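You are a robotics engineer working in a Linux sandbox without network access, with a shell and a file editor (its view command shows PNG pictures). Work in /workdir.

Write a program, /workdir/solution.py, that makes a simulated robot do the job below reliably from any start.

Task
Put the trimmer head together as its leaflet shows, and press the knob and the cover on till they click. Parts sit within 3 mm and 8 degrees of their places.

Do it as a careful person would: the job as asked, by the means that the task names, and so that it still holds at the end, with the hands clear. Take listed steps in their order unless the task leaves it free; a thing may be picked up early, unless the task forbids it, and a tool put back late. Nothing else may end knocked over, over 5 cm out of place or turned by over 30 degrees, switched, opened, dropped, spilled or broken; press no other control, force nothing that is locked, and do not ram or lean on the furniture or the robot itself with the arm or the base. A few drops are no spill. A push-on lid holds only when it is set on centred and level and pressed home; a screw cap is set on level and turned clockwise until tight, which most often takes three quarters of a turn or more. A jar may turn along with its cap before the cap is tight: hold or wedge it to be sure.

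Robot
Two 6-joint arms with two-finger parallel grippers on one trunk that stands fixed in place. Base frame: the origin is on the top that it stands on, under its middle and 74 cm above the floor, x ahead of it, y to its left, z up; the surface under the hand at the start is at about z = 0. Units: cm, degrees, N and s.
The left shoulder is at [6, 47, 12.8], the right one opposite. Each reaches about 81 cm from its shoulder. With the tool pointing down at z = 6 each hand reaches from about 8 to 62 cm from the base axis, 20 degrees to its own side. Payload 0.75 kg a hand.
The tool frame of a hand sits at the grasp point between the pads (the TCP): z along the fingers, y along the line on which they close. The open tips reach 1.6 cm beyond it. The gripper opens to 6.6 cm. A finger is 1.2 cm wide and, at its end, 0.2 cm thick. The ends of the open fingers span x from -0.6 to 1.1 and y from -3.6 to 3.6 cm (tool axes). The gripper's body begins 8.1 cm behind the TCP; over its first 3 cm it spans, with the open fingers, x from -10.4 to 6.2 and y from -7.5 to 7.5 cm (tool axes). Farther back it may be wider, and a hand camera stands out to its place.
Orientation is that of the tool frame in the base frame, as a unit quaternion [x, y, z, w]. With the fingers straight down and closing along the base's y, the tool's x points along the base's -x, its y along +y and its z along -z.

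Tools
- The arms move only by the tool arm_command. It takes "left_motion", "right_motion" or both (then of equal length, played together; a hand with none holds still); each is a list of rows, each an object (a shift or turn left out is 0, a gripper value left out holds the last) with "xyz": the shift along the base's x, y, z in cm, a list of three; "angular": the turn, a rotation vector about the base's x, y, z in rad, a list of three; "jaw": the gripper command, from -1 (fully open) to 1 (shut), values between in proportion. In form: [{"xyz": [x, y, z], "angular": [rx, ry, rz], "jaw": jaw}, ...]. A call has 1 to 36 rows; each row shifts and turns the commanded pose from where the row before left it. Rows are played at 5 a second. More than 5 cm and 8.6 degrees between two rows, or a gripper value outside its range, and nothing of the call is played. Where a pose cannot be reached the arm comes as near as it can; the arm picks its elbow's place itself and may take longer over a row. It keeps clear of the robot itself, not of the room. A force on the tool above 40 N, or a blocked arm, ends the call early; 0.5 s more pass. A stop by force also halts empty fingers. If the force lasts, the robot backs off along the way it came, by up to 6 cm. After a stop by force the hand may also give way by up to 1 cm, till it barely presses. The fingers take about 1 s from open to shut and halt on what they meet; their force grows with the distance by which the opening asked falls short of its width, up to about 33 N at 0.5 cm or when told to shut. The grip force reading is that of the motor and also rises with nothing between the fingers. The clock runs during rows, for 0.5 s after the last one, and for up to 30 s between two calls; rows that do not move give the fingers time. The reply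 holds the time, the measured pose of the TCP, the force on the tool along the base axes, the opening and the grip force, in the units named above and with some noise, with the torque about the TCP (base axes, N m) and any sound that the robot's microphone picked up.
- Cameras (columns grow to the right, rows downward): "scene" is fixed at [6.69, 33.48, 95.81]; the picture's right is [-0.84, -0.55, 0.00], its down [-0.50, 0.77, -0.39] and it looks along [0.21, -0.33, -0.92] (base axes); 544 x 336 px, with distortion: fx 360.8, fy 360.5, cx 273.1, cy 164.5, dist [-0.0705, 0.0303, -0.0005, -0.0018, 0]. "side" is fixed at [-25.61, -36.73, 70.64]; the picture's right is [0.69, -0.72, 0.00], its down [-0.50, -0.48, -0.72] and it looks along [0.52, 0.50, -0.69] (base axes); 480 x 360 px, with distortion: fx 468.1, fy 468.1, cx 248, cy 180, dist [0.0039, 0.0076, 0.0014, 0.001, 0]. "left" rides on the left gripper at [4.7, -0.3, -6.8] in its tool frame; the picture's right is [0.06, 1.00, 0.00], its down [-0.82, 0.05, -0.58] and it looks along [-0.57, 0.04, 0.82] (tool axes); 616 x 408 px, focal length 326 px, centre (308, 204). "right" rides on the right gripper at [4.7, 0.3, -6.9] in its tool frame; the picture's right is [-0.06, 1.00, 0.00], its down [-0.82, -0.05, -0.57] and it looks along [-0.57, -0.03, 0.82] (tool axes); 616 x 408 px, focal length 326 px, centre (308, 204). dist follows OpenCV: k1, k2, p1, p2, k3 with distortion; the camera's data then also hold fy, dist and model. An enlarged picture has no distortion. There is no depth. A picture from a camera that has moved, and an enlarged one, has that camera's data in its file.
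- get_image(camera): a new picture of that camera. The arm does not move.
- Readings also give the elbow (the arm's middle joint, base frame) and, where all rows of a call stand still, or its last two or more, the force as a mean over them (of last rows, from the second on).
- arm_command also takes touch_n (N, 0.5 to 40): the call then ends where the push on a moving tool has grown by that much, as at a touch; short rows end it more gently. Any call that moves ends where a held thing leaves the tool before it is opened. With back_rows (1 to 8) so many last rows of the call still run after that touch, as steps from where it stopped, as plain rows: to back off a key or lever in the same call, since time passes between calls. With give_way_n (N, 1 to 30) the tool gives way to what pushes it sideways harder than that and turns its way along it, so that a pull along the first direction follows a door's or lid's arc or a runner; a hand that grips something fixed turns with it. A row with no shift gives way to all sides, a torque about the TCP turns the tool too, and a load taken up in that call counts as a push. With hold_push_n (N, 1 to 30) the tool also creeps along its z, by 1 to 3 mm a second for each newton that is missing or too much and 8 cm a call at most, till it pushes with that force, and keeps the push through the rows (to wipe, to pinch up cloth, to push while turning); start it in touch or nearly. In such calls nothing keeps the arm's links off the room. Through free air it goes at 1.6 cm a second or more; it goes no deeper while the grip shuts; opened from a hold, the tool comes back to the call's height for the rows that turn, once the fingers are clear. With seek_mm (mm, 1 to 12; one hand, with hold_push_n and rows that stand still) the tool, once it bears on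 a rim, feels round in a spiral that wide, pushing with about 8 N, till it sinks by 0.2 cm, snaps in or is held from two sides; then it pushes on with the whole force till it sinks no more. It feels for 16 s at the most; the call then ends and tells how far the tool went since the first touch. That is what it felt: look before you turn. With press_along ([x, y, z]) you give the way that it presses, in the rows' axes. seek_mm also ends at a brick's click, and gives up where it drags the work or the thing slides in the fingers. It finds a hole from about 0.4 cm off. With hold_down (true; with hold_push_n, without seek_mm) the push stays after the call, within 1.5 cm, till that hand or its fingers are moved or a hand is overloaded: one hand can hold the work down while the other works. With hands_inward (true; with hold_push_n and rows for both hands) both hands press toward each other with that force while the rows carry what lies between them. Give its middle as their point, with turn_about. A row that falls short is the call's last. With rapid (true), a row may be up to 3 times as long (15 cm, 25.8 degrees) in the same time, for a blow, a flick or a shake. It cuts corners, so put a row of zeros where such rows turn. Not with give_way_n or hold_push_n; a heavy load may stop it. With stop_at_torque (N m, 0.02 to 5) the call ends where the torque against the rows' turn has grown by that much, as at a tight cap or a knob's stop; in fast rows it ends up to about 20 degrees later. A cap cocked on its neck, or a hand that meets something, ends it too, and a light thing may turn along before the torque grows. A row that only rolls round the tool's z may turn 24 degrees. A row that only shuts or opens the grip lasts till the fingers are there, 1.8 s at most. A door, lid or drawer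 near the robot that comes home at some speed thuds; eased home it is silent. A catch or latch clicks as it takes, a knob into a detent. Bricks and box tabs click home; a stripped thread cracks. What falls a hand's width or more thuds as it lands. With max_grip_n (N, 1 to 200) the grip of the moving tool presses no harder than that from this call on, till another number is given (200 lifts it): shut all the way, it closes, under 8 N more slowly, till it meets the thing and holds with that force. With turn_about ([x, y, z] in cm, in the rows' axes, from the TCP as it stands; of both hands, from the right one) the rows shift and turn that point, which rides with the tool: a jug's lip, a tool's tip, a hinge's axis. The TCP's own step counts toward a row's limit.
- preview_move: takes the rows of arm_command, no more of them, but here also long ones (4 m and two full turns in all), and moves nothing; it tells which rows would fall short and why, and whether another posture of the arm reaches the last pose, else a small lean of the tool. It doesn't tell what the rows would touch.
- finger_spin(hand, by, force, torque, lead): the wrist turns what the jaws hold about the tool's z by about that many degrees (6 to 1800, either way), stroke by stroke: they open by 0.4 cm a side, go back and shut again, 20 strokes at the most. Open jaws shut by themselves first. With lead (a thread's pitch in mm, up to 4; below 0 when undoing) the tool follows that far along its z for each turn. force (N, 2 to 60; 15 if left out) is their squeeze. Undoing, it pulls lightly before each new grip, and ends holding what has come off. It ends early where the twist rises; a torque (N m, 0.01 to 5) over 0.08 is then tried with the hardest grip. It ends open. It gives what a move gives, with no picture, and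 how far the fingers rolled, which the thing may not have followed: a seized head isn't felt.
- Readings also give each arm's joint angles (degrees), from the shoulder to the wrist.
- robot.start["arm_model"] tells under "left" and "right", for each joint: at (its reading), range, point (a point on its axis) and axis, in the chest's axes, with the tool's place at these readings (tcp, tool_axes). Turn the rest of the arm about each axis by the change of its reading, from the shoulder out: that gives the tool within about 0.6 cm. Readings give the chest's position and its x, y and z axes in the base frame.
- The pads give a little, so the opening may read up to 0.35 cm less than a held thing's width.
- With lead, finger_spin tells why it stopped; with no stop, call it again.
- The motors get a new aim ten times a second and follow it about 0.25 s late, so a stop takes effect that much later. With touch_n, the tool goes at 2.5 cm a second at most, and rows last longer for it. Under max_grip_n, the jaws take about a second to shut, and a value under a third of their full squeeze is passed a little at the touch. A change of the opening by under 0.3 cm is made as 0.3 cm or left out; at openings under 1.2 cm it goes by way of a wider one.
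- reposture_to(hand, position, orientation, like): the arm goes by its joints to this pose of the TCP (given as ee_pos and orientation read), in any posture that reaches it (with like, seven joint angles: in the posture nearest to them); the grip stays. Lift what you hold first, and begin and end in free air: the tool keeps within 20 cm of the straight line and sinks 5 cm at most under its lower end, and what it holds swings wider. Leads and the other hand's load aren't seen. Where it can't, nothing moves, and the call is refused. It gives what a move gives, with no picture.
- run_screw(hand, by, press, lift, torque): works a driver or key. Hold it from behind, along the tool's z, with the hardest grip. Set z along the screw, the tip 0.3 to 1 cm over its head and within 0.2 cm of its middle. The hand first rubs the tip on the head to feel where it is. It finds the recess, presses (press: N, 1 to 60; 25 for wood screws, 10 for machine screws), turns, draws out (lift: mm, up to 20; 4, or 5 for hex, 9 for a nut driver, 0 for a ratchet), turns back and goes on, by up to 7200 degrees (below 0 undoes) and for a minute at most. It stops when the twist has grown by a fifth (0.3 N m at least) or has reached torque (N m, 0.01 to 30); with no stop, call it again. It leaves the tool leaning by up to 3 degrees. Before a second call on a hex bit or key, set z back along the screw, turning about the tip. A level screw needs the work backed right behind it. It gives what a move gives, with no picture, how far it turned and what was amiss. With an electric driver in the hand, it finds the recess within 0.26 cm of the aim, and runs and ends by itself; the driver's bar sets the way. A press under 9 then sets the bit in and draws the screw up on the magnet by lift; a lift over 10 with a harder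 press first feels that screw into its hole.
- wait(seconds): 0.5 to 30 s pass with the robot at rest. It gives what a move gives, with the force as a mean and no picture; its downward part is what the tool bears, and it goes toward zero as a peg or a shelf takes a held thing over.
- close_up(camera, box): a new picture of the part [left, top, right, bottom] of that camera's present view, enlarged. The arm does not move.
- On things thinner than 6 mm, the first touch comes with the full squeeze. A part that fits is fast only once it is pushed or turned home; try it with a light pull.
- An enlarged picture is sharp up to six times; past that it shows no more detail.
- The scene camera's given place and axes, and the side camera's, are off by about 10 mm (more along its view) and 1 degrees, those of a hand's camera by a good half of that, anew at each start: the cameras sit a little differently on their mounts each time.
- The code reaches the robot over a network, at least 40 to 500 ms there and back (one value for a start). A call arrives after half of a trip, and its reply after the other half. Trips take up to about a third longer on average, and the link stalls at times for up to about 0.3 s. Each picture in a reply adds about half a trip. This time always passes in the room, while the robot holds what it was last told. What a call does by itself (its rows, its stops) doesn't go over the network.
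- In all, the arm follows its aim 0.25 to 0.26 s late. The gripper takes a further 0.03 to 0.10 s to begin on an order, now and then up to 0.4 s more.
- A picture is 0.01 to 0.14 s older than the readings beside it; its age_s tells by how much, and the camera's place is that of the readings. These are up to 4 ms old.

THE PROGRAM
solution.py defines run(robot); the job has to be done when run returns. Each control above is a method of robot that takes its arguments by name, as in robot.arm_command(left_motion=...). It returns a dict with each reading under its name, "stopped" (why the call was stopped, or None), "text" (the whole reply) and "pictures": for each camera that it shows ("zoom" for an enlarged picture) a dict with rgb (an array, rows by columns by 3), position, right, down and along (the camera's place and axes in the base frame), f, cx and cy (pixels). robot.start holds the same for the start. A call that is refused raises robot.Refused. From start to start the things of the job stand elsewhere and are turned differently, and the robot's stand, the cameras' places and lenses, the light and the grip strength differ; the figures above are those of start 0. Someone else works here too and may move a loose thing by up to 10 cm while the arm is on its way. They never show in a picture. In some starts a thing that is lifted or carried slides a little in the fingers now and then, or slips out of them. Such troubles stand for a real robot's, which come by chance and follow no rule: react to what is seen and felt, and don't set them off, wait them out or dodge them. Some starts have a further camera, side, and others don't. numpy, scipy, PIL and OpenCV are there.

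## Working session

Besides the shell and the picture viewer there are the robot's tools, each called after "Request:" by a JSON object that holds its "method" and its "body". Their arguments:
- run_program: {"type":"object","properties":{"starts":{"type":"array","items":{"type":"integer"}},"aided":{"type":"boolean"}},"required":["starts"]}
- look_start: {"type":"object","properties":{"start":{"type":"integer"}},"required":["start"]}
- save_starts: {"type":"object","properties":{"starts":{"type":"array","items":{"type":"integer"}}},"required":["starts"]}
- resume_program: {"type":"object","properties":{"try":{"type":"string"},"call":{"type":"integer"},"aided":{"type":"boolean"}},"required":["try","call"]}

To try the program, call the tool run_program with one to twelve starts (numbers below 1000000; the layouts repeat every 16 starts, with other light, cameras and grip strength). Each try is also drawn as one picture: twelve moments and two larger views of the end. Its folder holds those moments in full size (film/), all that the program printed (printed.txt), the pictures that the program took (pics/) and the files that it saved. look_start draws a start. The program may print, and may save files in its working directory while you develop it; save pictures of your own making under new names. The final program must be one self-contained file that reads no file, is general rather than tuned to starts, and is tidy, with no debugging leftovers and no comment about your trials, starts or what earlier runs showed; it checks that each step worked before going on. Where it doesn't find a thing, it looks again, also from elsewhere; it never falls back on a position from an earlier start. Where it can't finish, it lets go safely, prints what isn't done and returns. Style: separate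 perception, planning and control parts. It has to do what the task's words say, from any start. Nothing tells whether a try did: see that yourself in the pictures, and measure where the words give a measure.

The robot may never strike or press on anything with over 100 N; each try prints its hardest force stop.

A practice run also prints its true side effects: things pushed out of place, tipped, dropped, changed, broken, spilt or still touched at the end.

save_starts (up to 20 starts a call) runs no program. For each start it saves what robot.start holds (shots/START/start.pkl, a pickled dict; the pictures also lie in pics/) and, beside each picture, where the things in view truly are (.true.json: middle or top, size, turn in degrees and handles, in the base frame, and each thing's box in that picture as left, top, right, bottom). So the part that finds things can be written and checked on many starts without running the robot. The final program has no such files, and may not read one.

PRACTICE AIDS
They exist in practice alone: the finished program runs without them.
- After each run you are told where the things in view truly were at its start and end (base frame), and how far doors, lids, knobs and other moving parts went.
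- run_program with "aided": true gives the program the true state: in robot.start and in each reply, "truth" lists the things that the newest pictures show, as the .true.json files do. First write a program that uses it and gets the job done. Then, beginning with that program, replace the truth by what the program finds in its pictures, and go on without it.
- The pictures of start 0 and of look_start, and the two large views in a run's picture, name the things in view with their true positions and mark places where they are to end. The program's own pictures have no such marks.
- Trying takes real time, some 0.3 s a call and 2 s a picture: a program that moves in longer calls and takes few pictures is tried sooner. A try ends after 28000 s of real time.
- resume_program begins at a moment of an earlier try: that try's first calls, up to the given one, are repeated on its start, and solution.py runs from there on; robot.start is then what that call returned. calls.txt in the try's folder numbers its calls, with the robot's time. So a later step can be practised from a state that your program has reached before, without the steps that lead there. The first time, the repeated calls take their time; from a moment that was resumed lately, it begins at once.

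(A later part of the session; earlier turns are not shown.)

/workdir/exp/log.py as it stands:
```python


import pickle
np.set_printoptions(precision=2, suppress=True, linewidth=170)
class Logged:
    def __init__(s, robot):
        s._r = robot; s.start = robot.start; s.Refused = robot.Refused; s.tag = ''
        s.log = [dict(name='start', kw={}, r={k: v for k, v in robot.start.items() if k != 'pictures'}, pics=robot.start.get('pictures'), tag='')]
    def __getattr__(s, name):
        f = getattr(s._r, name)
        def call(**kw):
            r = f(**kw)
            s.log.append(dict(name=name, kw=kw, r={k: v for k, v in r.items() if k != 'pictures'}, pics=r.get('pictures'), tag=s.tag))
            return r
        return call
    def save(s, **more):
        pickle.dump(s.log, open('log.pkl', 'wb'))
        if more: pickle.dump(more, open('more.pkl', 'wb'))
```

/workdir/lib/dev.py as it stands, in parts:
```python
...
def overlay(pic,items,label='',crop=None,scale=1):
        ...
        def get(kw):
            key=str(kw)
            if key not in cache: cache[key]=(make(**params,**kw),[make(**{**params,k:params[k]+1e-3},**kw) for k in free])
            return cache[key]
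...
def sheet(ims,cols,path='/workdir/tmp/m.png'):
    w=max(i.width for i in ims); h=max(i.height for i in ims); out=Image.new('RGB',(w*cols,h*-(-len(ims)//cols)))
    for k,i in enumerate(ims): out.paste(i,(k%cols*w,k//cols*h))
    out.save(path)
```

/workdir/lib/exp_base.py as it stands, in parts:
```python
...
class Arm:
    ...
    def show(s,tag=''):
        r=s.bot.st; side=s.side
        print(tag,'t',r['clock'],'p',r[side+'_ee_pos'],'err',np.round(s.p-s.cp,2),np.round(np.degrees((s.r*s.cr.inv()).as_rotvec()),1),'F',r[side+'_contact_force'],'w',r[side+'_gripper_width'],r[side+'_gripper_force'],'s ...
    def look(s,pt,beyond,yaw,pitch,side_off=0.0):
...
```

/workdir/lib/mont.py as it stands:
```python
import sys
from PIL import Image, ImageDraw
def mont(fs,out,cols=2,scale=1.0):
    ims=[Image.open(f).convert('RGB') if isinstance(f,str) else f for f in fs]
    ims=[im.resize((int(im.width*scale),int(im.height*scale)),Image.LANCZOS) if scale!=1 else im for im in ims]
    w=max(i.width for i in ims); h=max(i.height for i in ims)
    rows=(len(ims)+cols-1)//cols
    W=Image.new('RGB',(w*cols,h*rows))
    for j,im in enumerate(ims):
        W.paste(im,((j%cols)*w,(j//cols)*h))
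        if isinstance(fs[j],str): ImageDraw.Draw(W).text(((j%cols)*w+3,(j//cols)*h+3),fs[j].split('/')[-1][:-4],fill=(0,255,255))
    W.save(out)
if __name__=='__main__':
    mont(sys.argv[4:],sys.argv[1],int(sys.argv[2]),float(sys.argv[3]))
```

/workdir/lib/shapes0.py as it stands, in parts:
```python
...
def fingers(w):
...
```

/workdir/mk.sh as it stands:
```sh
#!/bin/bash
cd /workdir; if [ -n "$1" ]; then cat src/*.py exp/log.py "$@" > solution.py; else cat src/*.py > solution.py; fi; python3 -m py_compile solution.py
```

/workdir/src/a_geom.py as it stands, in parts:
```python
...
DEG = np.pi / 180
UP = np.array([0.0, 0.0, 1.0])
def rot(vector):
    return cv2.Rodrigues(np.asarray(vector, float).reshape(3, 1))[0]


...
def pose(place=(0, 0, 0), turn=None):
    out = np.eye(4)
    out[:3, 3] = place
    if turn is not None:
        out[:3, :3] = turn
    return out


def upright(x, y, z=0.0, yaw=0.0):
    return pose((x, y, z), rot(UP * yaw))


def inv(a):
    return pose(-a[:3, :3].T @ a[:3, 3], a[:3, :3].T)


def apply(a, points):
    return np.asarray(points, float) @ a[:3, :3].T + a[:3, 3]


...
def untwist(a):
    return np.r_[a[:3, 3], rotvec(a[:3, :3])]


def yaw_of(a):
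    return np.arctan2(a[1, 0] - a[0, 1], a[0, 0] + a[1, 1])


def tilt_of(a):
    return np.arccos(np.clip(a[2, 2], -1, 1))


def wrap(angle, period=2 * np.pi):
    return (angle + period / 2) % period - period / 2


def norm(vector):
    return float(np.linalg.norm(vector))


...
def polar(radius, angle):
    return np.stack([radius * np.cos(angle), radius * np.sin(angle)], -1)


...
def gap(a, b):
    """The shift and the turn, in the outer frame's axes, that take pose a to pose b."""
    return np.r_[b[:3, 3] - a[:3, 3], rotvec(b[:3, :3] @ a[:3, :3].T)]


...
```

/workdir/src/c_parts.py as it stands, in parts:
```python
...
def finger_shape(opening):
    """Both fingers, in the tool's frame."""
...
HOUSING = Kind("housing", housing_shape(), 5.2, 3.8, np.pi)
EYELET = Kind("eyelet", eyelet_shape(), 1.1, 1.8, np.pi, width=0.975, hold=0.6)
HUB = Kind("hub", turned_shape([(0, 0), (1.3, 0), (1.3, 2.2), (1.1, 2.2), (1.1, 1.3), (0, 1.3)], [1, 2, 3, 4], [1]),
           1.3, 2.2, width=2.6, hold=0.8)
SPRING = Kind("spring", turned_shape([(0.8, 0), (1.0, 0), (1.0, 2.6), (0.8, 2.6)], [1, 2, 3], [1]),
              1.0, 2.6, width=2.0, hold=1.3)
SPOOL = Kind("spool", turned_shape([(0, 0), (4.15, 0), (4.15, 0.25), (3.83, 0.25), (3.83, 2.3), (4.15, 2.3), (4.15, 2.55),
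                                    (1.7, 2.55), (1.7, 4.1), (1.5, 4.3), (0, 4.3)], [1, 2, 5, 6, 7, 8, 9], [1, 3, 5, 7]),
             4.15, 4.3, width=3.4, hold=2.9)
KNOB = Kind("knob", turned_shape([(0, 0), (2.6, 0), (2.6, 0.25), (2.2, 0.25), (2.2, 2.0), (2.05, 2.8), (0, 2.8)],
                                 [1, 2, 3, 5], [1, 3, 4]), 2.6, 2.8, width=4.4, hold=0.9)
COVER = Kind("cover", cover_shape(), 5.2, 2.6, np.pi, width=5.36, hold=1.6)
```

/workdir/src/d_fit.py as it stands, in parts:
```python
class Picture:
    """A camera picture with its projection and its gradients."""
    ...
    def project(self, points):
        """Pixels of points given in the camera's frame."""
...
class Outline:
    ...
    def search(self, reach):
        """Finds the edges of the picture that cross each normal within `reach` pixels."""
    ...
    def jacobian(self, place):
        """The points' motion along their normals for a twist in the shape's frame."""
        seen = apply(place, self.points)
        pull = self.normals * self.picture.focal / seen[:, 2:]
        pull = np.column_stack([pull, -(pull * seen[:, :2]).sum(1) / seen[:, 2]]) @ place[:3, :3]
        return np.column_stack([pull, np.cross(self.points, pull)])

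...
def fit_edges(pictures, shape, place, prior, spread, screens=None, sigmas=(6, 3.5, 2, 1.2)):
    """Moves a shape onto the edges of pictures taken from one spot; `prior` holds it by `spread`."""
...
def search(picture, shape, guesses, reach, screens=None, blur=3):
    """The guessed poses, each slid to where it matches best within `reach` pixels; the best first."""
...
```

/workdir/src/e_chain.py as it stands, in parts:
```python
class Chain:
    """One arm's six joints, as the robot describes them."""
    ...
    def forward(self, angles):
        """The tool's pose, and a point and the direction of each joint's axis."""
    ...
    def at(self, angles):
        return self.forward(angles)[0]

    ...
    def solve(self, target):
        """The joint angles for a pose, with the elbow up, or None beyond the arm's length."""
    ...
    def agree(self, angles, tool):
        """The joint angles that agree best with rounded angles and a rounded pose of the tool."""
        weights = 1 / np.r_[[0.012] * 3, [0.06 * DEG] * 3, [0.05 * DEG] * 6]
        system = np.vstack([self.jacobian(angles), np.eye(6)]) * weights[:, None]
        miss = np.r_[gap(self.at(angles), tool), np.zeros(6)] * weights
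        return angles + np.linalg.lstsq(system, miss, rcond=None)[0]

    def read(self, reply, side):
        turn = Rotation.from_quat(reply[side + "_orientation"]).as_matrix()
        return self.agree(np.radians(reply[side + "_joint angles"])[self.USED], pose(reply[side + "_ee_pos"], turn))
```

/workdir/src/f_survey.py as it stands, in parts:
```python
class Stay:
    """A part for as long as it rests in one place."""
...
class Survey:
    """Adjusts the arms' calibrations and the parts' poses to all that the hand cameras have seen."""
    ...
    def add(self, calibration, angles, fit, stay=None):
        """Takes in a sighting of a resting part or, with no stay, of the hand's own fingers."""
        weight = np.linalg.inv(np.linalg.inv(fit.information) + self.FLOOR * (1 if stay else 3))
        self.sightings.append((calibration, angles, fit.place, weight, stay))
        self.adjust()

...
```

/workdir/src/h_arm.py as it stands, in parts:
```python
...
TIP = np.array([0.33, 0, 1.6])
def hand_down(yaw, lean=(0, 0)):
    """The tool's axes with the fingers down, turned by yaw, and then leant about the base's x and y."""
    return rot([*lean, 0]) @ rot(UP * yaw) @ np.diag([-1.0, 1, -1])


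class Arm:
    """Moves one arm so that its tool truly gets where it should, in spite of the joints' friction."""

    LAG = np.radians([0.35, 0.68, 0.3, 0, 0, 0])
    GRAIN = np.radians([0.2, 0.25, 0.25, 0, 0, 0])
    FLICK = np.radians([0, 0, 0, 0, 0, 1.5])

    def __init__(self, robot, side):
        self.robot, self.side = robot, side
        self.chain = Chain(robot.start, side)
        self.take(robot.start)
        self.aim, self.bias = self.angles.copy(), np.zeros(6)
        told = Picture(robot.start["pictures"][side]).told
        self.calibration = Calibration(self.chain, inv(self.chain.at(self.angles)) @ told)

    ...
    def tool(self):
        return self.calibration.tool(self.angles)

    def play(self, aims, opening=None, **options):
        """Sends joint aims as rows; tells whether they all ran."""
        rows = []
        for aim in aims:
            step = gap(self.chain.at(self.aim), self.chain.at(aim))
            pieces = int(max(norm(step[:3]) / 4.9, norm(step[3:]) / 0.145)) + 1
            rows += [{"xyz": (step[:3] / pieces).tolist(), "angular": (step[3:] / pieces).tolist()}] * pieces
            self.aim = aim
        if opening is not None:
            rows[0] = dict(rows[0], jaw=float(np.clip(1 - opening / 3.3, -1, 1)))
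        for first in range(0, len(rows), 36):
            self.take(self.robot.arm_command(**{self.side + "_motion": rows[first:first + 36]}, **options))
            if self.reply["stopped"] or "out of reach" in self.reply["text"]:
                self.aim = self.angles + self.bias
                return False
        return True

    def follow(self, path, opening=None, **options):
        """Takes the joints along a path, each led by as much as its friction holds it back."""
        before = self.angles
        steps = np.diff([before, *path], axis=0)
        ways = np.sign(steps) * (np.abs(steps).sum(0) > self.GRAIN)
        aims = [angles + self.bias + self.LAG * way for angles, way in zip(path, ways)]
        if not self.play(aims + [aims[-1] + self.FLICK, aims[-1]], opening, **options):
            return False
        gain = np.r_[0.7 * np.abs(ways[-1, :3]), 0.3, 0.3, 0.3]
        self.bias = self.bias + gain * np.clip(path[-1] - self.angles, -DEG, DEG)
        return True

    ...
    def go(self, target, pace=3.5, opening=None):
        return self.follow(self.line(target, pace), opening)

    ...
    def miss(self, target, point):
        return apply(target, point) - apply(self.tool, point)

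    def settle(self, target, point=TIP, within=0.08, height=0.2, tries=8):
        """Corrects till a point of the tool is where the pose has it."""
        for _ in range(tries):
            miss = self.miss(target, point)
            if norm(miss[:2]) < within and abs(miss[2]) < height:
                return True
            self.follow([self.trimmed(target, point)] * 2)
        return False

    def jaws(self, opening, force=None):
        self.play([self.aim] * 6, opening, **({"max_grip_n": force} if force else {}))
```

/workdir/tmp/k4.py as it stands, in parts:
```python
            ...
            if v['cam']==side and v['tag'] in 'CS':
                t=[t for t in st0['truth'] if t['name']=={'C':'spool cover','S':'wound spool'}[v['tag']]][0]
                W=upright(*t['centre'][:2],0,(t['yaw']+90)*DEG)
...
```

View /workdir/tmp/m.png

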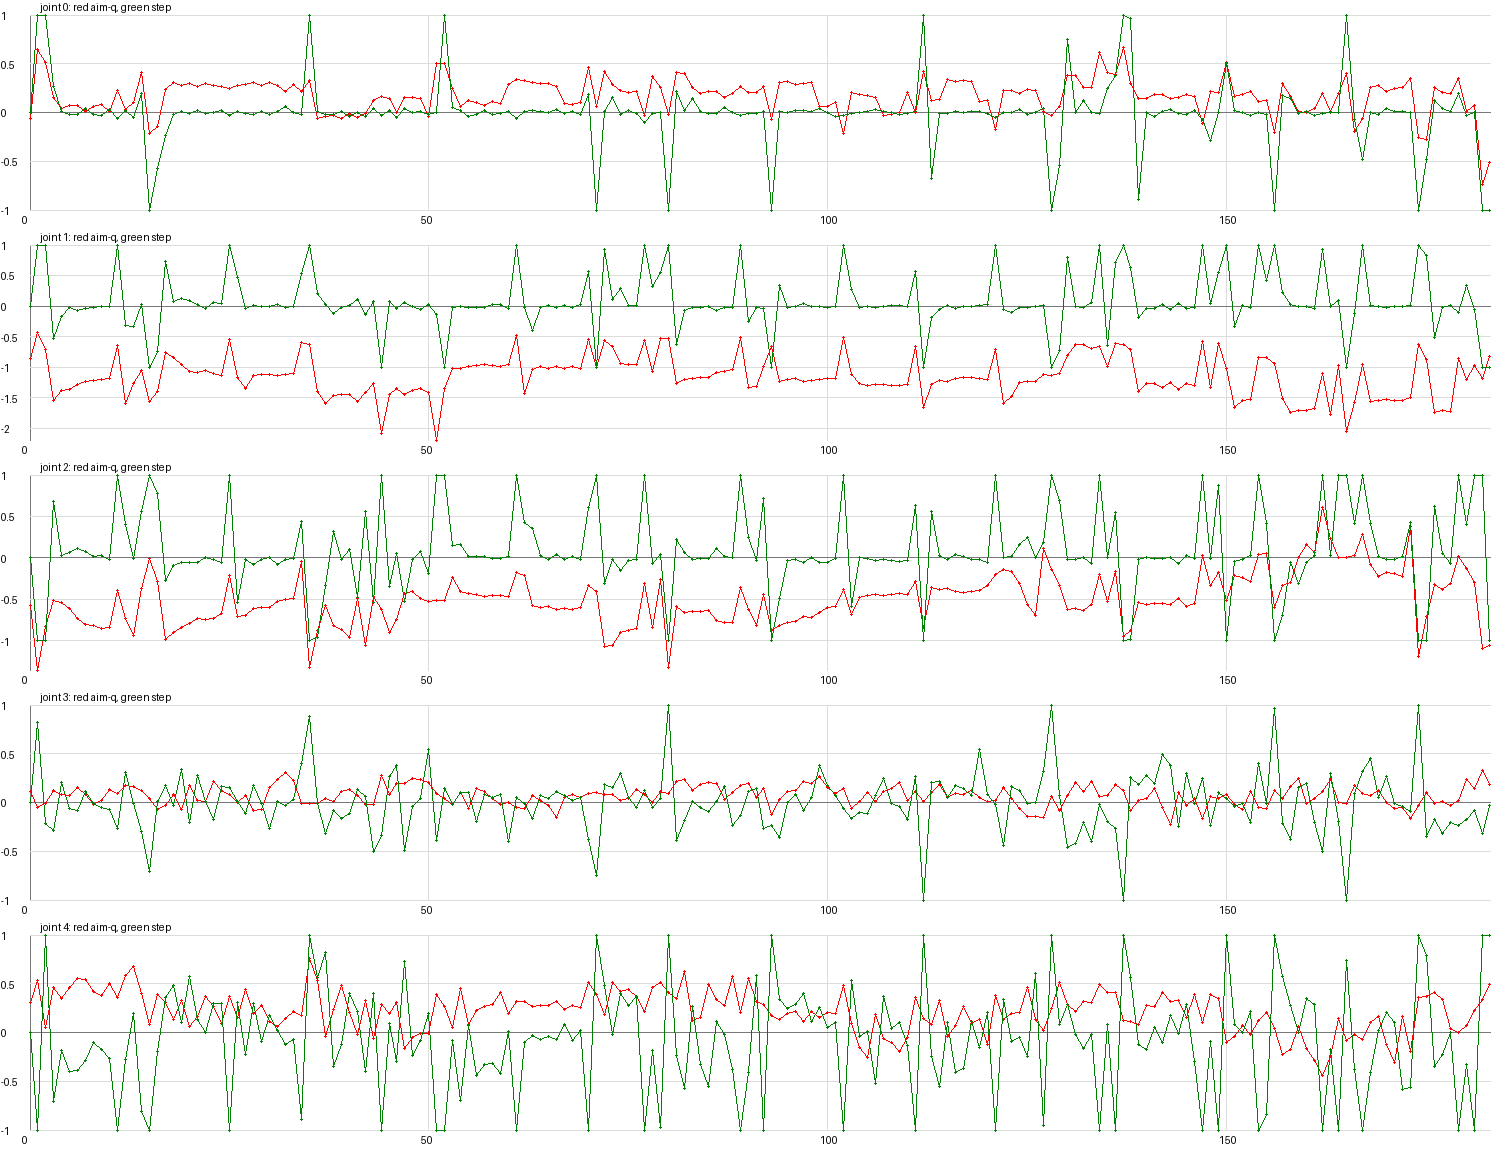

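```bash
cd /workdir && cat > tmp/t4.py <<'EOF'
exec(open('/workdir/lib/dev.py').read())
from scipy.optimize import least_squares
for run in sys.argv[1:]:
  L=pickle.load(open(f'runs/{run}/log.pkl','rb'))
  for side in('right','left'):
    C=Chain(L[0]['r'],side)
    q=C.read(L[0]['r'],side); P=pose(C.at(q)[:3,3]+(0,0,.8),hand_down(0)); R=[]; qp=q
    for e in L[1:]:
        if side+'_motion' not in e['kw']: continue
        for r in e['kw'][side+'_motion']: P=pose(P[:3,3]+r['xyz'],rot(r['angular'])@P[:3,:3])
        if len(e['kw'][side+'_motion'])==36: continue
        a=C.solve(P); q=C.read(e['r'],side)
        if a is None: continue
        T,pts,ax=C.forward(q); h=lambda p,j: np.cross(p-pts[j],-UP)@ax[j]
        g1=(0.8*h((pts[1]+pts[2])/2,1)+0.6*h(pts[3],1)+1.0*h(pts[5],1))/80; g2=(0.6*h(pts[3],2)+1.0*h(pts[5],2))/42
        R.append(dict(D=(a-q)/DEG,dq=(q-qp)/DEG,g=np.array([0,g1,g2,h(pts[5],3)/10,h(pts[5],4)/10,0]),Ji=np.linalg.inv(C.jacobian(q))[:,:3]/DEG)); qp=q
    if len(R)<10: continue
    def res(x,raw=False):
        out=[[] for _ in range(6)]
        for r in R:
            s=np.sign(r['dq']); m=r['D']-r['Ji']@x[:3]-x[3:9]*s-x[9:15]*r['g']-x[15:21]*s*r['g']-x[21:27]
            for j in range(6):
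                if abs(r['dq'][j])>0.4 or j>2: out[j].append(m[j])
        return [np.std(o) for o in out] if raw else np.r_[np.concatenate(out),x[:21]*0.1,x[21:]*np.r_[3,3,3,3,.1,.1]]
    x=least_squares(res,np.zeros(27),loss='soft_l1',f_scale=0.2).x
    print(run,side,'off',x[:3],'lag',x[3:9],'sag',x[9:15][1:5],'lag*g',x[15:21][1:3],'c',x[21:],'res',np.round(res(x,True),2))
EOF
python3 tmp/t4.py 013_start7
```

```text
013_start7 right off [-0.13  -0.     0.305] lag [ 0.238  0.084  1.404 -0.008 -0.076 -0.063] sag [-0.981 -0.369  0.115  0.092] lag*g [ 0.396 -1.236] c [ 0.024  0.018 -0.002  0.067 -0.28   0.113] res [0.13 0.22 0.29 0.1  0.19 0.18]
013_start7 left off [0.029 0.004 0.22 ] lag [ 0.2   -0.259  1.403 -0.025 -0.056 -0.089] sag [-1.119 -0.633 -1.028 -0.767] lag*g [ 0.919 -1.131] c [ 0.01  -0.033  0.    -0.058  0.061 -0.082] res [0.12 0.16 0.26 0.17 0.2  0.22]
```

```bash
cd /workdir && python3 - <<'EOF'
exec(open('/workdir/lib/dev.py').read())
for k in range(16):
    T={}
    for f in glob.glob(f'shots/{k}/pics/*.true.json')+glob.glob(f'shots/{k}/*.true.json'):
        j=json.load(open(f)); j=j if isinstance(j,list) else j.get('things',j)
        for t in j: T[t['name'],tuple(t['centre'])]=t
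    lf=[t for t in T.values() if 'leaflet' in t['name']]
    s=''
    if lf:
        l=lf[0]; n=polar(1,(l['yaw']+90)*DEG); n=n*np.sign(n[0]); foot=np.array(l['centre'][:2])-n*min(l['size'][:2])/2
        s=f"leaf {l['centre'][:2]} {l['yaw']} {l['size']}"
    print(k,s); o=''
    for t in T.values():
        if 'leaflet' in t['name'] or 'line spool' in t['name']: continue
        c=np.array(t['centre'][:2]); o+=f"{t['name'].split()[-1][:4]}({c[0]:.0f},{c[1]:.0f}|L{norm(c-(6,47)):.0f} R{norm(c-(6,-47)):.0f}"+(f"|{(foot-c)@n:.0f}" if lf and (foot-c)@n<16 else '')+') '
    print('   ',o)
EOF
```

```text
0 leaf [61.4, -5.8] -98.0 [42.0, 19.3, 26.5]
    hous(33,-2|L56 R53) eyel(39,20|L43 R75) eyel(17,15|L34 R63) hub(23,3|L47 R53) spri(30,9|L45 R61) spoo(21,30|L23 R78) knob(44,-11|L69 R53|7) cove(15,-13|L61 R35) 
1 leaf [64.9, 3.4] -86.0 [42.0, 19.3, 26.5]
    hous(43,-3|L62 R57|13) eyel(48,16|L52 R76|7) eyel(44,12|L52 R70|11) hub(26,27|L29 R76) spri(26,12|L40 R63) spoo(15,8|L40 R56) knob(19,-10|L59 R39) cove(44,-20|L77 R47|13) 
2 leaf [59.5, 15.7] -96.0 [42.0, 19.3, 26.5]
    hous(28,14|L39 R65) eyel(37,15|L45 R69|13) eyel(17,12|L36 R60) hub(9,10|L37 R57) spri(39,19|L44 R74|11) spoo(24,32|L24 R81) knob(12,-4|L51 R43) cove(37,-4|L60 R53|11) 
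3 leaf [62.8, -5.2] -93.0 [42.0, 19.3, 26.5]
    hous(41,-5|L62 R55|12) eyel(23,-9|L59 R41) eyel(36,5|L51 R60) hub(43,27|L42 R83|12) spri(49,7|L59 R69|5) spoo(27,18|L36 R68) knob(42,-42|L96 R36|10) cove(38,-19|L73 R42|15) 
4 leaf [65.7, 12.3] -79.0 [42.0, 19.3, 26.5]
    hous(29,-3|L55 R50) eyel(39,3|L55 R60) eyel(17,1|L47 R49) hub(38,-3|L59 R55) spri(32,19|L38 R71) spoo(22,33|L21 R82) knob(18,-19|L67 R31) cove(53,-20|L82 R54|9) 
5 leaf [52.6, 9.1] -95.0 [42.0, 19.3, 26.5]
    hous(25,-1|L52 R49) eyel(7,34|L13 R81) eyel(21,30|L23 R78) hub(15,13|L35 R60) spri(23,10|L40 R59) spoo(31,20|L37 R71|13) knob(9,-4|L51 R43) cove(28,-16|L67 R38|13) 
6 leaf [54.8, -5.5] -94.0 [42.0, 19.3, 26.5]
    hous(32,13|L43 R65|14) eyel(23,-1|L51 R49) eyel(15,10|L38 R58) hub(11,-2|L49 R46) spri(10,6|L41 R54) spoo(23,28|L26 R77) knob(30,1|L52 R54|16) cove(27,-24|L75 R31) 
7 leaf [59.2, -7.7] -83.0 [42.0, 19.3, 26.5]
    hous(37,24|L38 R77|9) eyel(17,10|L39 R58) eyel(22,23|L29 R72) hub(44,6|L56 R65|4) spri(34,11|L45 R64|13) spoo(22,40|L18 R88) knob(32,2|L52 R56|16) cove(29,-22|L73 R34) 
8 leaf [61.6, -4.5] -85.0 [42.0, 19.3, 26.5]
    hous(32,1|L53 R55) eyel(33,29|L33 R81|16) eyel(24,12|L39 R62) hub(22,-2|L51 R48) spri(22,5|L45 R54) spoo(42,18|L47 R74|8) knob(27,-15|L65 R38) cove(40,-14|L70 R47|13) 
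9 
    hous(17,-6|L54 R42) eyel(25,23|L31 R72) eyel(12,-17|L65 R31) hub(23,5|L46 R54) spri(28,-21|L72 R34) spoo(8,18|L29 R65) knob(20,-18|L67 R32) cove(3,-30|L77 R17) 
10 leaf [58.7, 10.3] -96.0 [42.0, 19.3, 26.5]
    hous(29,11|L43 R62) eyel(20,10|L39 R59) eyel(39,28|L38 R82|12) hub(28,21|L35 R71) spri(16,1|L47 R49) spoo(20,37|L17 R85) knob(39,-9|L65 R50|8) cove(25,-24|L74 R30) 
11 leaf [67.4, 7.6] -84.0 [42.0, 19.3, 26.5]
    hous(26,7|L45 R57) eyel(11,30|L18 R77) eyel(36,27|L36 R80) hub(22,31|L23 R80) spri(46,0|L61 R62|13) spoo(42,44|L36 R98|12) knob(21,-10|L59 R40) cove(44,-18|L75 R48) 
12 leaf [61.3, 8.5] -72.0 [42.0, 19.3, 26.5]
    hous(34,4|L51 R58) eyel(28,-11|L62 R42) eyel(18,14|L35 R62) hub(14,19|L29 R67) spri(32,-6|L60 R48) spoo(24,29|L25 R79) knob(12,-12|L59 R35) cove(50,-24|L83 R50|11) 
13 leaf [63.0, 24.4] -74.0 [42.0, 19.3, 26.5]
    hous(38,20|L42 R74|16) eyel(33,11|L45 R64) eyel(36,31|L34 R84|14) hub(15,7|L41 R55) spri(39,4|L54 R61) spoo(24,34|L22 R83) knob(25,24|L30 R73) cove(36,-8|L62 R49) 
14 
    hous(33,-1|L55 R53) eyel(17,-9|L57 R40) eyel(41,38|L36 R92) hub(18,8|L41 R56) spri(31,36|L27 R87) spoo(37,26|L37 R80) knob(29,11|L43 R63) cove(27,-25|L75 R30) 
15 leaf [53.1, 9.3] -76.0 [42.0, 19.3, 26.5]
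    hous(17,-9|L57 R39) eyel(34,-4|L58 R51|12) eyel(31,-10|L63 R44) hub(11,21|L26 R69) spri(24,25|L29 R74|15) spoo(24,14|L38 R64) knob(5,12|L35 R59) cove(6,-29|L76 R18) 
```

```bash
cd /workdir && python3 - <<'EOF'
s=open('src/h_arm.py').read()
s=s.replace("LAG = np.radians([0.35, 0.68, 0.3, 0, 0, 0])","LAG = np.radians([0.27, 0.52, 0.3, 0, 0, 0])")
s=s.replace("""        self.aim, self.bias = self.angles.copy(), np.zeros(6)
""","""        self.bias = np.zeros(6)
        self.aim = self.angles + self.sag(self.angles)
        if tilt_of(self.chain.at(self.angles) @ pose(turn=hand_down(0))) < 3 * DEG:
            level = pose(self.chain.at(self.aim)[:3, 3], hand_down(yaw_of(self.chain.at(self.aim)[:3, :3] @ hand_down(0))))
            self.aim = self.chain.solve(level)
""")
s=s.replace("""    def play(self""","""    def sag(self, angles):
        \"\"\"How far the aim must lie above the joints to bear the arm's weight.\"\"\"
        reach = 30.6 * np.sin(angles[1] + 0.195) + 30 * np.sin(angles[1] + angles[2])
        return self.bias + np.radians([0, -0.021 * reach, -0.5, 0, 0, 0])

    def play(self""")
s=s.replace("self.aim = self.angles + self.bias\n","self.aim = self.angles + self.sag(self.angles)\n").replace("angles + self.bias + self.LAG","angles + self.sag(angles) + self.LAG")
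s=s.replace("gain = np.r_[0.7 * np.abs(ways[-1, :3]), 0.3, 0.3, 0.3]","gain = np.r_[0.5 * np.abs(ways[-1, :3]), 0.3, 0.3, 0.3]").replace("height=0.2, tries=8","height=0.3, tries=8")
s=s.replace("""    def play(self""","""    def angles_for(self, tool):
        \"\"\"The joint angles for a pose, if it lies well within the arm's range.\"\"\"
        angles = self.calibration.angles(tool)
        return angles if angles is not None and (self.LOW < angles).all() and (angles < self.HIGH).all() else None

    def play(self""")
s=s.replace("""    FLICK =""","""    LOW, HIGH = np.radians([-50, -60, 26, -80, 20, -168]), np.radians([74, 67, 168, 80, 122, 168])
    FLICK =""")
open('src/h_arm.py','w').write(s)
EOF
cat > src/g_sight.py <<'EOF'


class Sight:
    """What a hand's camera shows while the arm rests."""

    def __init__(self, arm):
        self.arm, self.calibration = arm, arm.calibration
        self.wide = Picture(arm.robot.get_image(camera=arm.side)["pictures"][arm.side])
        self.angles = arm.chain.agree(arm.angles, self.wide.told @ inv(self.calibration.given_mount))
        self.fingers = finger_shape(arm.opening)

    @property
    def eye(self):
        return self.calibration.tool(self.angles) @ self.calibration.mount

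    def screens(self, others=()):
        """The faces that may hide things: the fingers, and other parts given as (kind, pose)."""
        faces = [apply(inv(self.calibration.mount), self.fingers.faces)]
        return np.vstack(faces + [apply(inv(self.eye) @ place, kind.shape.faces) for kind, place in others])

    def close_up(self, point, radius):
        """An enlarged picture of a ball, or the wide one if that shows it as well."""
        centre = apply(inv(self.eye), point)
        return enlarged(self.arm.robot, self.arm.side, self.wide, centre, radius)

    def fit_fingers(self):
        told = inv(self.calibration.given_mount)
        shifts = [(x, y, z) for x in (-0.8, 0, 0.8) for y in (-0.5, 0, 0.5) for z in (-0.9, -0.3, 0.3, 0.9)]
        found = search(self.wide, self.fingers, [told @ pose(shift) for shift in shifts], 14)
        fits = [fit_edges([self.wide], self.fingers, place, told, [1, 1, 1, 0.02, 0.02, 0.02], sigmas=(5, 3, 2, 1.2))
                for _, place in found[:6]]
        return max(fits, key=lambda fit: fit.share)

    def find(self, kind, guesses, doubt, spread, others=(), tries=3):
        """Looks for a part within `doubt` cm of guessed poses; `spread` is how sure their other values are."""
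        middle = apply(guesses[0], kind.middle)
        picture = self.close_up(middle, np.hypot(kind.radius, kind.height / 2) + doubt)
        eye, screens = self.eye, self.screens(others)
        reach = doubt * picture.focal[0] / norm(middle - eye[:3, 3]) + 4
        fits = []
        for _, place in search(picture, kind.shape, [inv(eye) @ g for g in guesses], reach, screens)[:tries]:
            prior = min((inv(eye) @ g for g in guesses), key=lambda g: norm(gap(g, place)[3:]))
            fits.append(fit_edges([picture], kind.shape, place, prior, spread, screens, (5, 3, 2, 1.2)))
        self.last = picture
        return max(fits, key=lambda fit: fit.share, default=None)


def enlarged(robot, camera, wide, centre, radius):
    """An enlarged picture of a ball given in the camera's frame, or the wide one if that shows it as well."""
    half = radius * wide.focal[0] / max(centre[2], 1) * norm(centre) / max(centre[2], 1)
    share = max(2 * half / wide.size[1], 1 / 6)
    if share > 0.85:
        return wide
    size = wide.size * share
    corner = np.clip(wide.project(centre) - size / 2, 0, wide.size - size)
    box = [int(round(value)) for value in (*corner, *(corner + size))]
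    return Picture(robot.close_up(camera=camera, box=box)["pictures"]["zoom"])
EOF
cat > tmp/t5.py <<'EOF'
exec(open('/workdir/lib/dev.py').read())
import time
class R:
    def __init__(s,st): s.start=st
    def get_image(s,camera): return s.start
ims=[]
for k in range(16):
    st=pickle.load(open(f'shots/{k}/start.pkl','rb'))
    for side in('left','right'):
        A=Arm(R(st),side); S=Sight(A); t=time.time(); f=S.fit_fingers(); print(k,side,round(f.share,2),f.count,untwist(inv(A.calibration.given_mount)@inv(f.place)),np.sqrt(np.diag(np.linalg.inv(f.information))),round(time.time()-t,2))
        if k in(2,3,5): ims.append(overlay(S.wide,[(S.fingers,f.place,None)],f'{k} {f.share:.2f}'))
sheet(ims,3)
EOF
python3 tmp/t5.py
```

```text
0 left 0.83 350 [ 0.153  0.227  0.633 -0.004 -0.004 -0.002] [0.005 0.006 0.013 0.002 0.002 0.002] 0.31
0 right 0.82 283 [-0.195 -0.012 -0.613 -0.001  0.001 -0.006] [0.008 0.007 0.019 0.003 0.003 0.003] 0.27
1 left 0.82 290 [ 0.138  0.22  -0.6    0.003  0.    -0.005] [0.007 0.007 0.018 0.003 0.003 0.002] 0.29
1 right 0.79 312 [ 0.322 -0.67  -0.208 -0.001 -0.007 -0.001] [0.008 0.007 0.018 0.003 0.003 0.003] 0.27
2 left 0.79 292 [ 0.492  0.3   -0.408 -0.008 -0.005  0.004] [0.007 0.007 0.019 0.003 0.003 0.002] 0.28
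2 right 0.82 366 [-0.435 -0.197  0.977  0.006 -0.005 -0.006] [0.005 0.006 0.013 0.003 0.002 0.002] 0.26
3 left 0.83 287 [-0.253  0.154 -0.618 -0.002  0.01  -0.002] [0.008 0.007 0.019 0.003 0.003 0.002] 0.27
3 right 0.79 302 [ 0.72  -0.575 -0.386 -0.001  0.001  0.012] [0.008 0.007 0.019 0.003 0.003 0.003] 0.27
4 left 0.81 392 [-0.017  0.19   1.398 -0.002  0.011 -0.006] [0.004 0.005 0.011 0.002 0.002 0.002] 0.27
4 right 0.83 296 [ 0.204  0.269 -0.297 -0.006  0.002  0.004] [0.007 0.006 0.018 0.003 0.003 0.002] 0.26
5 left 0.81 322 [-0.485 -0.093  0.037 -0.009 -0.01  -0.018] [0.006 0.006 0.016 0.003 0.003 0.002] 0.27
5 right 0.8 339 [-0.176  0.241  0.57  -0.002  0.003  0.004] [0.005 0.006 0.015 0.003 0.003 0.002] 0.27
6 left 0.82 280 [ 0.014  0.142 -0.783 -0.012  0.003  0.001] [0.008 0.007 0.02  0.003 0.003 0.002] 0.26
6 right 0.76 334 [ 0.49  -0.89   0.247 -0.001  0.012  0.012] [0.007 0.007 0.016 0.003 0.003 0.003] 0.26
7 left 0.77 309 [-0.2    0.517 -0.044 -0.008  0.003 -0.006] [0.006 0.007 0.017 0.003 0.003 0.002] 0.26
7 right 0.82 292 [-0.226  0.883 -0.183  0.002 -0.005  0.001] [0.006 0.006 0.018 0.003 0.003 0.002] 0.26
8 left 0.84 320 [ 1.045 -0.025  0.032 -0.     0.008  0.006] [0.007 0.006 0.016 0.003 0.003 0.002] 0.28
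8 right 0.83 308 [ 0.285  0.122 -0.042 -0.012 -0.009 -0.011] [0.007 0.006 0.017 0.003 0.003 0.002] 0.27
9 left 0.81 273 [-0.154 -0.238 -1.041 -0.008  0.001  0.011] [0.009 0.008 0.021 0.004 0.004 0.003] 0.3
9 right 0.83 262 [-0.105  0.258 -1.002  0.003 -0.01  -0.008] [0.008 0.007 0.021 0.003 0.003 0.003] 0.32
10 left 0.78 269 [ 0.09   0.109 -1.022 -0.011  0.001  0.004] [0.008 0.008 0.022 0.004 0.004 0.003] 0.36
10 right 0.82 318 [ 0.495  0.846  0.34  -0.014 -0.004  0.007] [0.006 0.006 0.016 0.003 0.003 0.002] 0.35
11 left 0.81 303 [-0.474 -0.328 -0.519  0.009 -0.002 -0.007] [0.008 0.007 0.018 0.003 0.003 0.003] 0.28
11 right 0.78 355 [-0.378  0.198  0.857 -0.001  0.004 -0.003] [0.005 0.006 0.014 0.003 0.002 0.002] 0.33
12 left 0.82 306 [-0.116  0.176 -0.241  0.01   0.001 -0.009] [0.007 0.006 0.017 0.003 0.003 0.002] 0.29
12 right 0.85 292 [ 0.115  0.493 -0.308  0.003 -0.001 -0.001] [0.007 0.006 0.017 0.003 0.003 0.002] 0.27
13 left 0.83 284 [-0.145 -0.48  -0.87  -0.007  0.006  0.003] [0.009 0.007 0.02  0.003 0.003 0.003] 0.29
13 right 0.83 324 [ 0.178 -0.468  0.008  0.009  0.003  0.005] [0.007 0.006 0.016 0.003 0.003 0.002] 0.28
14 left 0.83 372 [ 0.042 -0.419  0.964 -0.001 -0.004  0.001] [0.005 0.006 0.012 0.002 0.002 0.002] 0.28
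14 right 0.82 303 [-0.299 -0.675 -0.474  0.003 -0.001 -0.001] [0.008 0.007 0.018 0.003 0.003 0.003] 0.26
15 left 0.82 328 [ 0.002 -0.293  0.086 -0.004 -0.005  0.01 ] [0.006 0.006 0.016 0.003 0.003 0.002] 0.27
15 right 0.8 328 [ 0.302 -0.247  0.164  0.002 -0.004 -0.002] [0.006 0.006 0.016 0.003 0.003 0.002] 0.26
```

View /workdir/tmp/m.png

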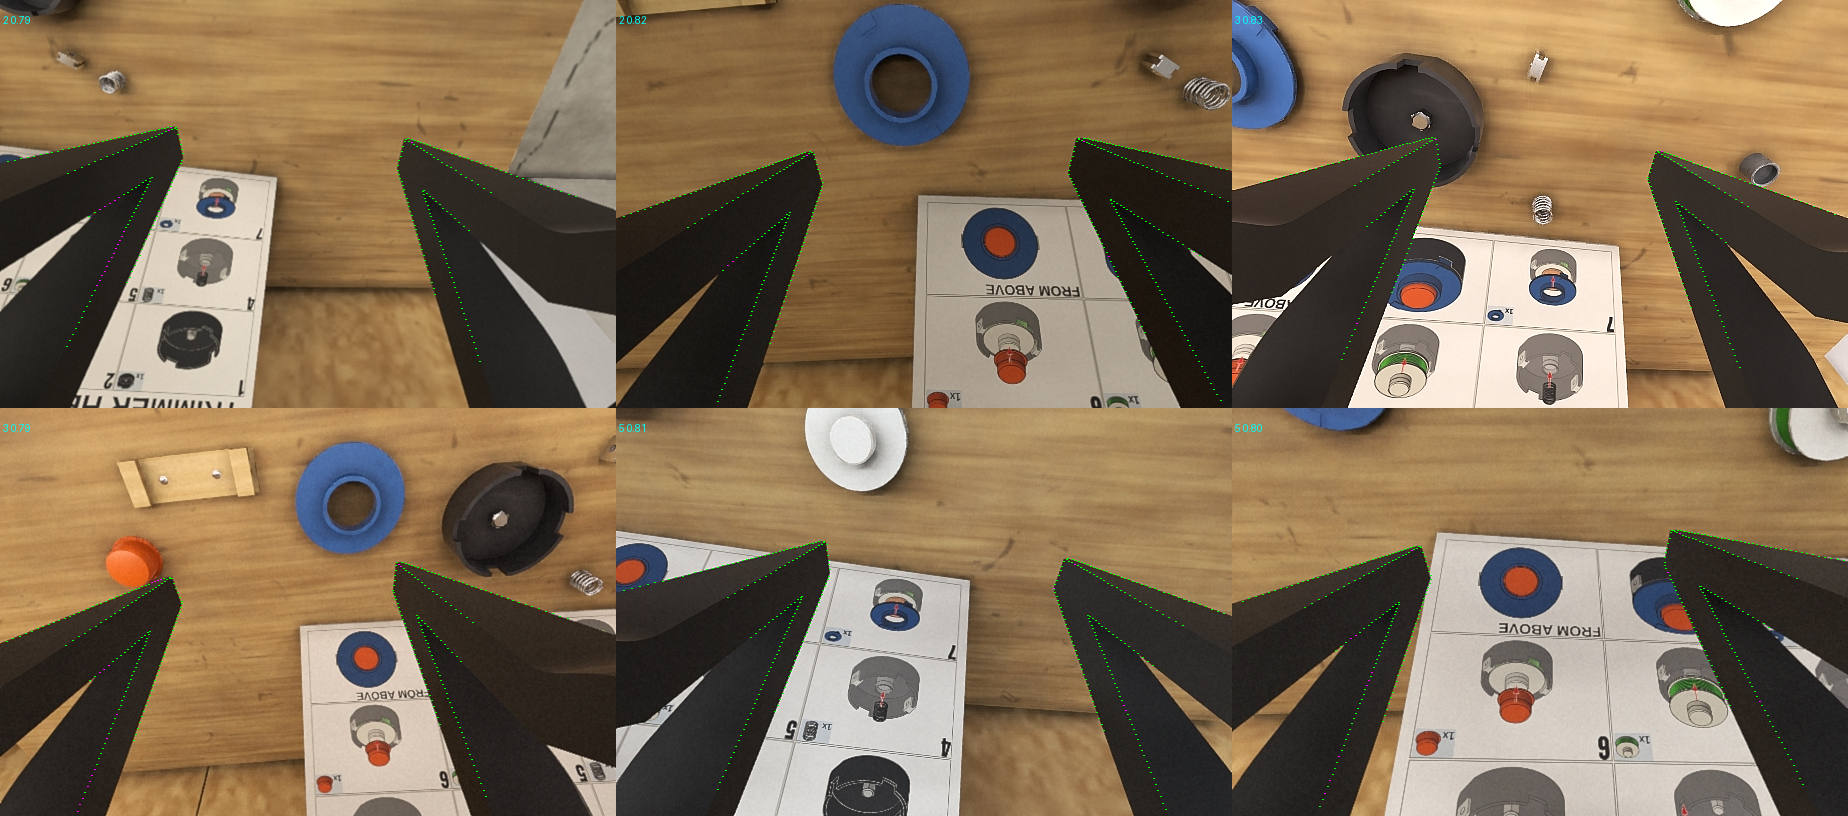

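```bash
cd /workdir && cat > exp/base.py <<'EOF'
NAMES={'housing':'trimmer head housing','eyelet':'line eyelet','hub':'drive hub','spring':'bump spring','spool':'wound spool','knob':'bump knob','cover':'spool cover'}
class X:
    def __init__(s,robot):
        s.robot=Logged(robot); s.arms={k:Arm(s.robot,k) for k in('left','right')}; s.sv=Survey([a.calibration for a in s.arms.values()]); s.keep=[]
        for a in s.arms.values(): s.sv.add(a.calibration,None,Sight(a).fit_fingers())
        for a in s.arms.values(): s.park(a)
    def park(s,a):
        T=a.tool; T[2,3]=max(T[2,3],18); a.go(T); a.go(pose((30,47*np.sign(a.chain.shoulder[1]),25),hand_down(0)),4.5)
    def truth(s,kind):
        r=s.robot.get_image(camera='scene')
        return [upright(*t['centre'][:2],t['centre'][2]-kind.height/2,t['yaw']*DEG) for t in r['truth'] if t['name']==NAMES[kind.name]]
    def outlook(s,a,pt,dist,yaw,lean=(0,0),beta=25):
        R=hand_down(yaw,lean); return pose(pt-R@(a.calibration.mount[:3,3]+dist*np.array([-np.sin(beta*DEG),0,np.cos(beta*DEG)])),R)
    def home_yaw(s,a,pt): d=pt[:2]-a.chain.shoulder[:2]; return np.arctan2(d[1],d[0])
    def calibrate(s,a,W):
        stay=W if isinstance(W,Stay) else Stay(W); pt=apply(stay.place,HOUSING.middle); y0=s.home_yaw(a,pt); fw=polar(1,y0); out=np.array([fw[1],-fw[0]]); n=0
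        for yaw,lean,d in((0,(0,0),24),(-1.1,out*.3,20),(1.1,fw*.25+out*.1,20),(-.3,-fw*.25+out*.1,20),(0.3,(0,0),18)):
            T=s.outlook(a,pt,d,y0+yaw,lean)
            if a.angles_for(T) is None: print('skip view'); continue
            a.go(T); S=Sight(a); g=stay.place
            f=S.find(HOUSING,[pose((0,0,z))@g@upright(0,0,0,y) for z in((-1,0,1) if n<2 else (0,)) for y in((-.07,0,.07) if n<2 else (0,))],4 if n<2 else 1.5,[3,3,3,.1,.1,.1]); n+=1
            print(a.side,'cal',round(f.share,2),gap(stay.place,S.eye@f.place))
            if f.share>0.65: s.sv.add(a.calibration,S.angles,f,stay)
        print(a.side,a.calibration.zeros/DEG); return stay
    def see(s,a,kind,W,doubt=1.2,yaws=(0,),others=()):
        S=Sight(a); f=S.find(kind,[W@upright(0,0,0,y) for y in yaws],doubt,[2,2,.03,.003,.003,.15 if kind.period else .001],others); P=S.eye@f.place
        s.keep.append(dict(tag=s.robot.tag,kind=kind.name,pic=dict(rgb=S.last.rgb,f=S.last.focal[0],cx=S.last.centre[0]+.5,cy=S.last.centre[1]+.5,position=np.zeros(3),right=[1,0,0],down=[0,1,0],along=[0,0,1]),place=f.place,eye=S.eye,screens=S.screens(others),share=f.share))
        print('  see',kind.name,round(f.share,2),f.count,gap(W,P)[:3],gap(W,P)[3:]/DEG); return P
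    def pick(s,a,kind,W,yaw=None,force=15):
        s.robot.tag='pick '+kind.name
        pt=apply(W,kind.middle); y0=s.home_yaw(a,pt) if yaw is None else yaw
        if kind is EYELET: y0=y0+wrap(yaw_of(W)+np.pi/2-y0,np.pi)
        if kind is COVER: y0=y0+wrap(yaw_of(W)-y0,np.pi)
        def grasp(W,up=0): 
            R=hand_down(y0 if kind is not EYELET else y0+wrap(yaw_of(W)+np.pi/2-y0,np.pi)); return pose(W[:3,3]*(1,1,0)+UP*(kind.hold+up)-R@TIP,R)
        op=min(6.6,kind.width+2.0)
        a.go(grasp(W,9),opening=6.6); W=s.see(a,kind,W,1.5)
        a.go(grasp(W,kind.height-kind.hold+1.2),1.5,opening=op); a.settle(grasp(W,kind.height-kind.hold+1.2),within=.15); W=s.see(a,kind,W,.5)
        a.go(grasp(W),0.7); print('  down miss',a.miss(grasp(W),TIP)); a.settle(grasp(W),within=.1); W=s.see(a,kind,W,.4)
        a.jaws(0,force); print('  width',a.opening,a.reply[a.side+'_gripper_force'],a.miss(grasp(W),TIP)); W=s.see(a,kind,W,.4)
        hold=inv(a.tool)@W; print('  hold',hold[:3,3]); a.go(grasp(W,8),1.5); s.see(a,kind,a.tool@hold,.4); return hold,W
    def put(s,a,hold,W,kind):
        T=W@inv(hold); a.go(pose((0,0,6))@T); a.go(pose((0,0,.6))@T,1); a.go(pose((0,0,-.1))@T,.3); a.jaws(min(6.6,kind.width+1.5)); a.go(pose((0,0,8))@T,1.5)
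    def save(s,**kw): s.robot.save(keep=s.keep,**kw)
EOF
cat > exp/show.py <<'EOF'
def run(robot):
    x=X(robot); L,R=x.arms['left'],x.arms['right']; shown=[]
    try:
        st=x.calibrate(L,x.truth(HOUSING)[0]); x.park(L); x.calibrate(R,st); x.park(R)
        for kind in(EYELET,HUB,SPRING,SPOOL,KNOB,COVER):
            W=min(x.truth(kind),key=lambda w:w[1,3]); a,b=(L,R) if W[1,3]>-5 else (R,L); sg=1 if a is L else -1
            hold,W=x.pick(a,kind,W)
            P=np.array([31,sg*6.,20]); y=x.home_yaw(b,P); fw=polar(1,y); out=np.array([fw[1],-fw[0]]); ya=x.home_yaw(a,P)
            Rb=hand_down(y,out*55*DEG)
            for k,(lean,dy) in enumerate((((0,0),0),(-out*.9,0),((0,0),1.2))):
                Ra=hand_down(y+np.pi*(1 if wrap(ya-y)>0 else -1)+dy*sg,lean); T=pose(P-Ra@apply(hold,kind.middle),Ra)
                if a.angles_for(T) is None: print('cannot',k,a.calibration.angles(T)/DEG); continue
                a.go(T)
                if k==0: b.go(pose(P-Rb@(b.calibration.mount[:3,3]+22*b.calibration.mount[:3,2]),Rb))
                S=Sight(b); Wp=a.tool@hold; pic=S.close_up(apply(Wp,kind.middle),kind.radius+1.2)
                shown.append(dict(kind=kind.name,rgb=pic.rgb,f=pic.focal[0],c=pic.centre+.5,place=inv(S.eye)@Wp,tool=inv(S.eye)@a.tool,w=a.opening))
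            x.park(b); x.put(a,hold,W,kind); x.park(a)
    finally: x.save(shown=shown)
EOF
./mk.sh exp/base.py exp/show.py
```

```text
(no output)
```

Request:
{"method": "run_program", "body": {"starts": [8], "aided": true}}

```text
start 8: the program ran to its end; ended at 447 s after 250 calls; force stops 0; side effects: none; picture: runs/014_start8/film.png
truly, at the start (base frame, cm): trimmer head housing middle [32.0, 1.1, 1.9], turned 97.0 degrees; line eyelet middle [33.3, 29.2, 0.9], turned -65.0 degrees; line eyelet middle [24.3, 12.2, 0.9], turned -119.0 degrees; drive hub middle [21.5, -1.9, 1.1], turned -45.0 degrees; bump spring middle [21.5, 4.9, 1.3], turned -169.0 degrees; wound spool middle [42.1, 17.5, 2.2], turned 107.0 degrees; bump knob middle [27.1, -15.0, 1.4], turned -81.0 degrees; spool cover middle [39.9, -14.0, 1.3], turned 111.0 degrees; trimmer head leaflet middle [61.6, -4.5, 13.3], turned -85.0 degrees
truly, at the end (base frame, cm): trimmer head housing middle [32.0, 1.1, 1.9], turned 97.0 degrees; line eyelet middle [33.3, 29.2, 0.9], turned -65.0 degrees; line eyelet middle [24.2, 12.4, 0.9], turned -119.0 degrees; drive hub middle [16.4, 0.0, 1.1], turned -40.0 degrees; bump spring middle [21.7, 4.9, 1.3], turned -171.0 degrees; wound spool middle [42.2, 17.4, 2.2], turned 107.0 degrees; bump knob middle [27.1, -15.0, 1.4], turned -81.0 degrees; spool cover middle [39.9, -14.1, 1.3], turned 111.0 degrees
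  0.  ]
right cal 0.82 [ 0.01 -0.01  0.   -0.    0.    0.  ]
right cal 0.81 [-0.02 -0.03  0.02 -0.    0.    0.  ]
right [ 0.18  0.18  0.09 -0.35 -1.05  3.37]
  see eyelet 0.79 241 [ 0.08 -0.12 -0.02] [-0.3   0.16 -0.21]
  see eyelet 0.74 386 [ 0.02 -0.   -0.01] [ 0.21 -0.21  0.38]
  down miss [-0.05 -0.03  0.01]
  see eyelet 0.73 414 [-0.02 -0.01 -0.01] [ 0.03 -0.18  0.03]
  width 0.86 19.5 [ 0.04 -0.19  0.13]
  see eyelet 0.82 344 [0.   0.18 0.01] [ 0.05 -0.11 -0.1 ]
  hold [0.29 0.01 2.1 ]
  see eyelet 0.78 346 [ 0.01 -0.    0.02] [-0.    0.    0.14]
  see hub 0.74 285 [ 0.23 -0.16 -0.07] [ 0.02 -0.34 -0.  ]
  see hub 0.05 441 [-0.23  0.09  0.  ] [-0.01 -0.01 -0.  ]
  down miss [-0.05 -0.   -0.09]
  see hub 0.06 469 [ 0.1   0.57 -0.01] [0.01 0.05 0.  ]
  width 0.0 1.8 [0.06 0.48 0.07]
  see hub 0.14 185 [ 0.04 -0.51  0.  ] [-0.01 -0.03  0.  ]
  hold [0.27 0.08 2.4 ]
  see hub 0.16 132 [ 0.06 -0.26 -0.  ] [ 0.  0. -0.]
  see spring 0.63 221 [ 0.19  0.01 -0.03] [-0.15  0.01  0.  ]
  see spring 0.58 335 [-0.02  0.02 -0.06] [ 0.17 -0.02 -0.  ]
  down miss [ 0.14 -0.04 -0.02]
  see spring 0.6 345 [-0.   -0.16 -0.22] [0.37 0.14 0.  ]
  width 1.89 12.7 [-0.05 -0.16 -0.01]
  see spring 0.61 318 [ 0.15  0.03 -0.02] [0.18 0.15 0.  ]
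  hold [0.18 0.03 3.25]
  see spring 0.62 323 [ 0.03 -0.02  0.03] [-0.   -0.05 -0.  ]
  see spool 0.75 304 [0.06 0.07 0.03] [-0.08  0.08 -0.  ]
  see spool 0.7 369 [0.   0.01 0.01] [ 0.06  0.08 -0.  ]
  down miss [-0.02 -0.05  0.13]
  see spool 0.75 394 [0.   0.02 0.03] [ 0.08 -0.02 -0.  ]
  width 3.33 15.5 [ 0.04 -0.    0.18]
  see spool 0.79 319 [ 0.03  0.03 -0.  ] [ 0.02 -0.16 -0.  ]
  hold [0.29 0.06 4.21]
  see spool 0.75 380 [-0.01 -0.02 -0.01] [ 0.03 -0.13  0.  ]
  see knob 0.81 310 [ 0.27 -0.13 -0.05] [ 0.18 -0.22  0.  ]
  see knob 0.77 397 [-0.02  0.01 -0.12] [ 0.15 -0.05  0.  ]
  down miss [-0.06 -0.07 -0.12]
  see knob 0.78 412 [-0.    0.03 -0.04] [0.06 0.02 0.  ]
  width 4.29 15.7 [-0.03  0.13 -0.  ]
  see knob 0.78 407 [ 0.1  -0.04  0.01] [ 0.   -0.04 -0.  ]
  hold [0.22 0.   2.7 ]
  see knob 0.8 410 [-0.05 -0.04 -0.02] [ 0.   -0.03 -0.  ]
  see cover 0.83 421 [ 0.22 -0.04  0.  ] [0.1  0.09 0.38]
  see cover 0.78 492 [ 0.   -0.03  0.01] [ 0.   -0.01  0.1 ]
  down miss [ 0.04 -0.04 -0.05]
  see cover 0.76 454 [0.   0.   0.01] [-0.   -0.03 -0.22]
  width 5.31 15.4 [ 0.09 -0.05 -0.01]
  see cover 0.76 454 [-0.05 -0.01 -0.01] [0.04 0.06 0.03]
  hold [ 0.41 -0.02  3.2 ]
  see cover 0.76 451 [-0.02  0.02  0.02] [0.04 0.07 0.04]
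```

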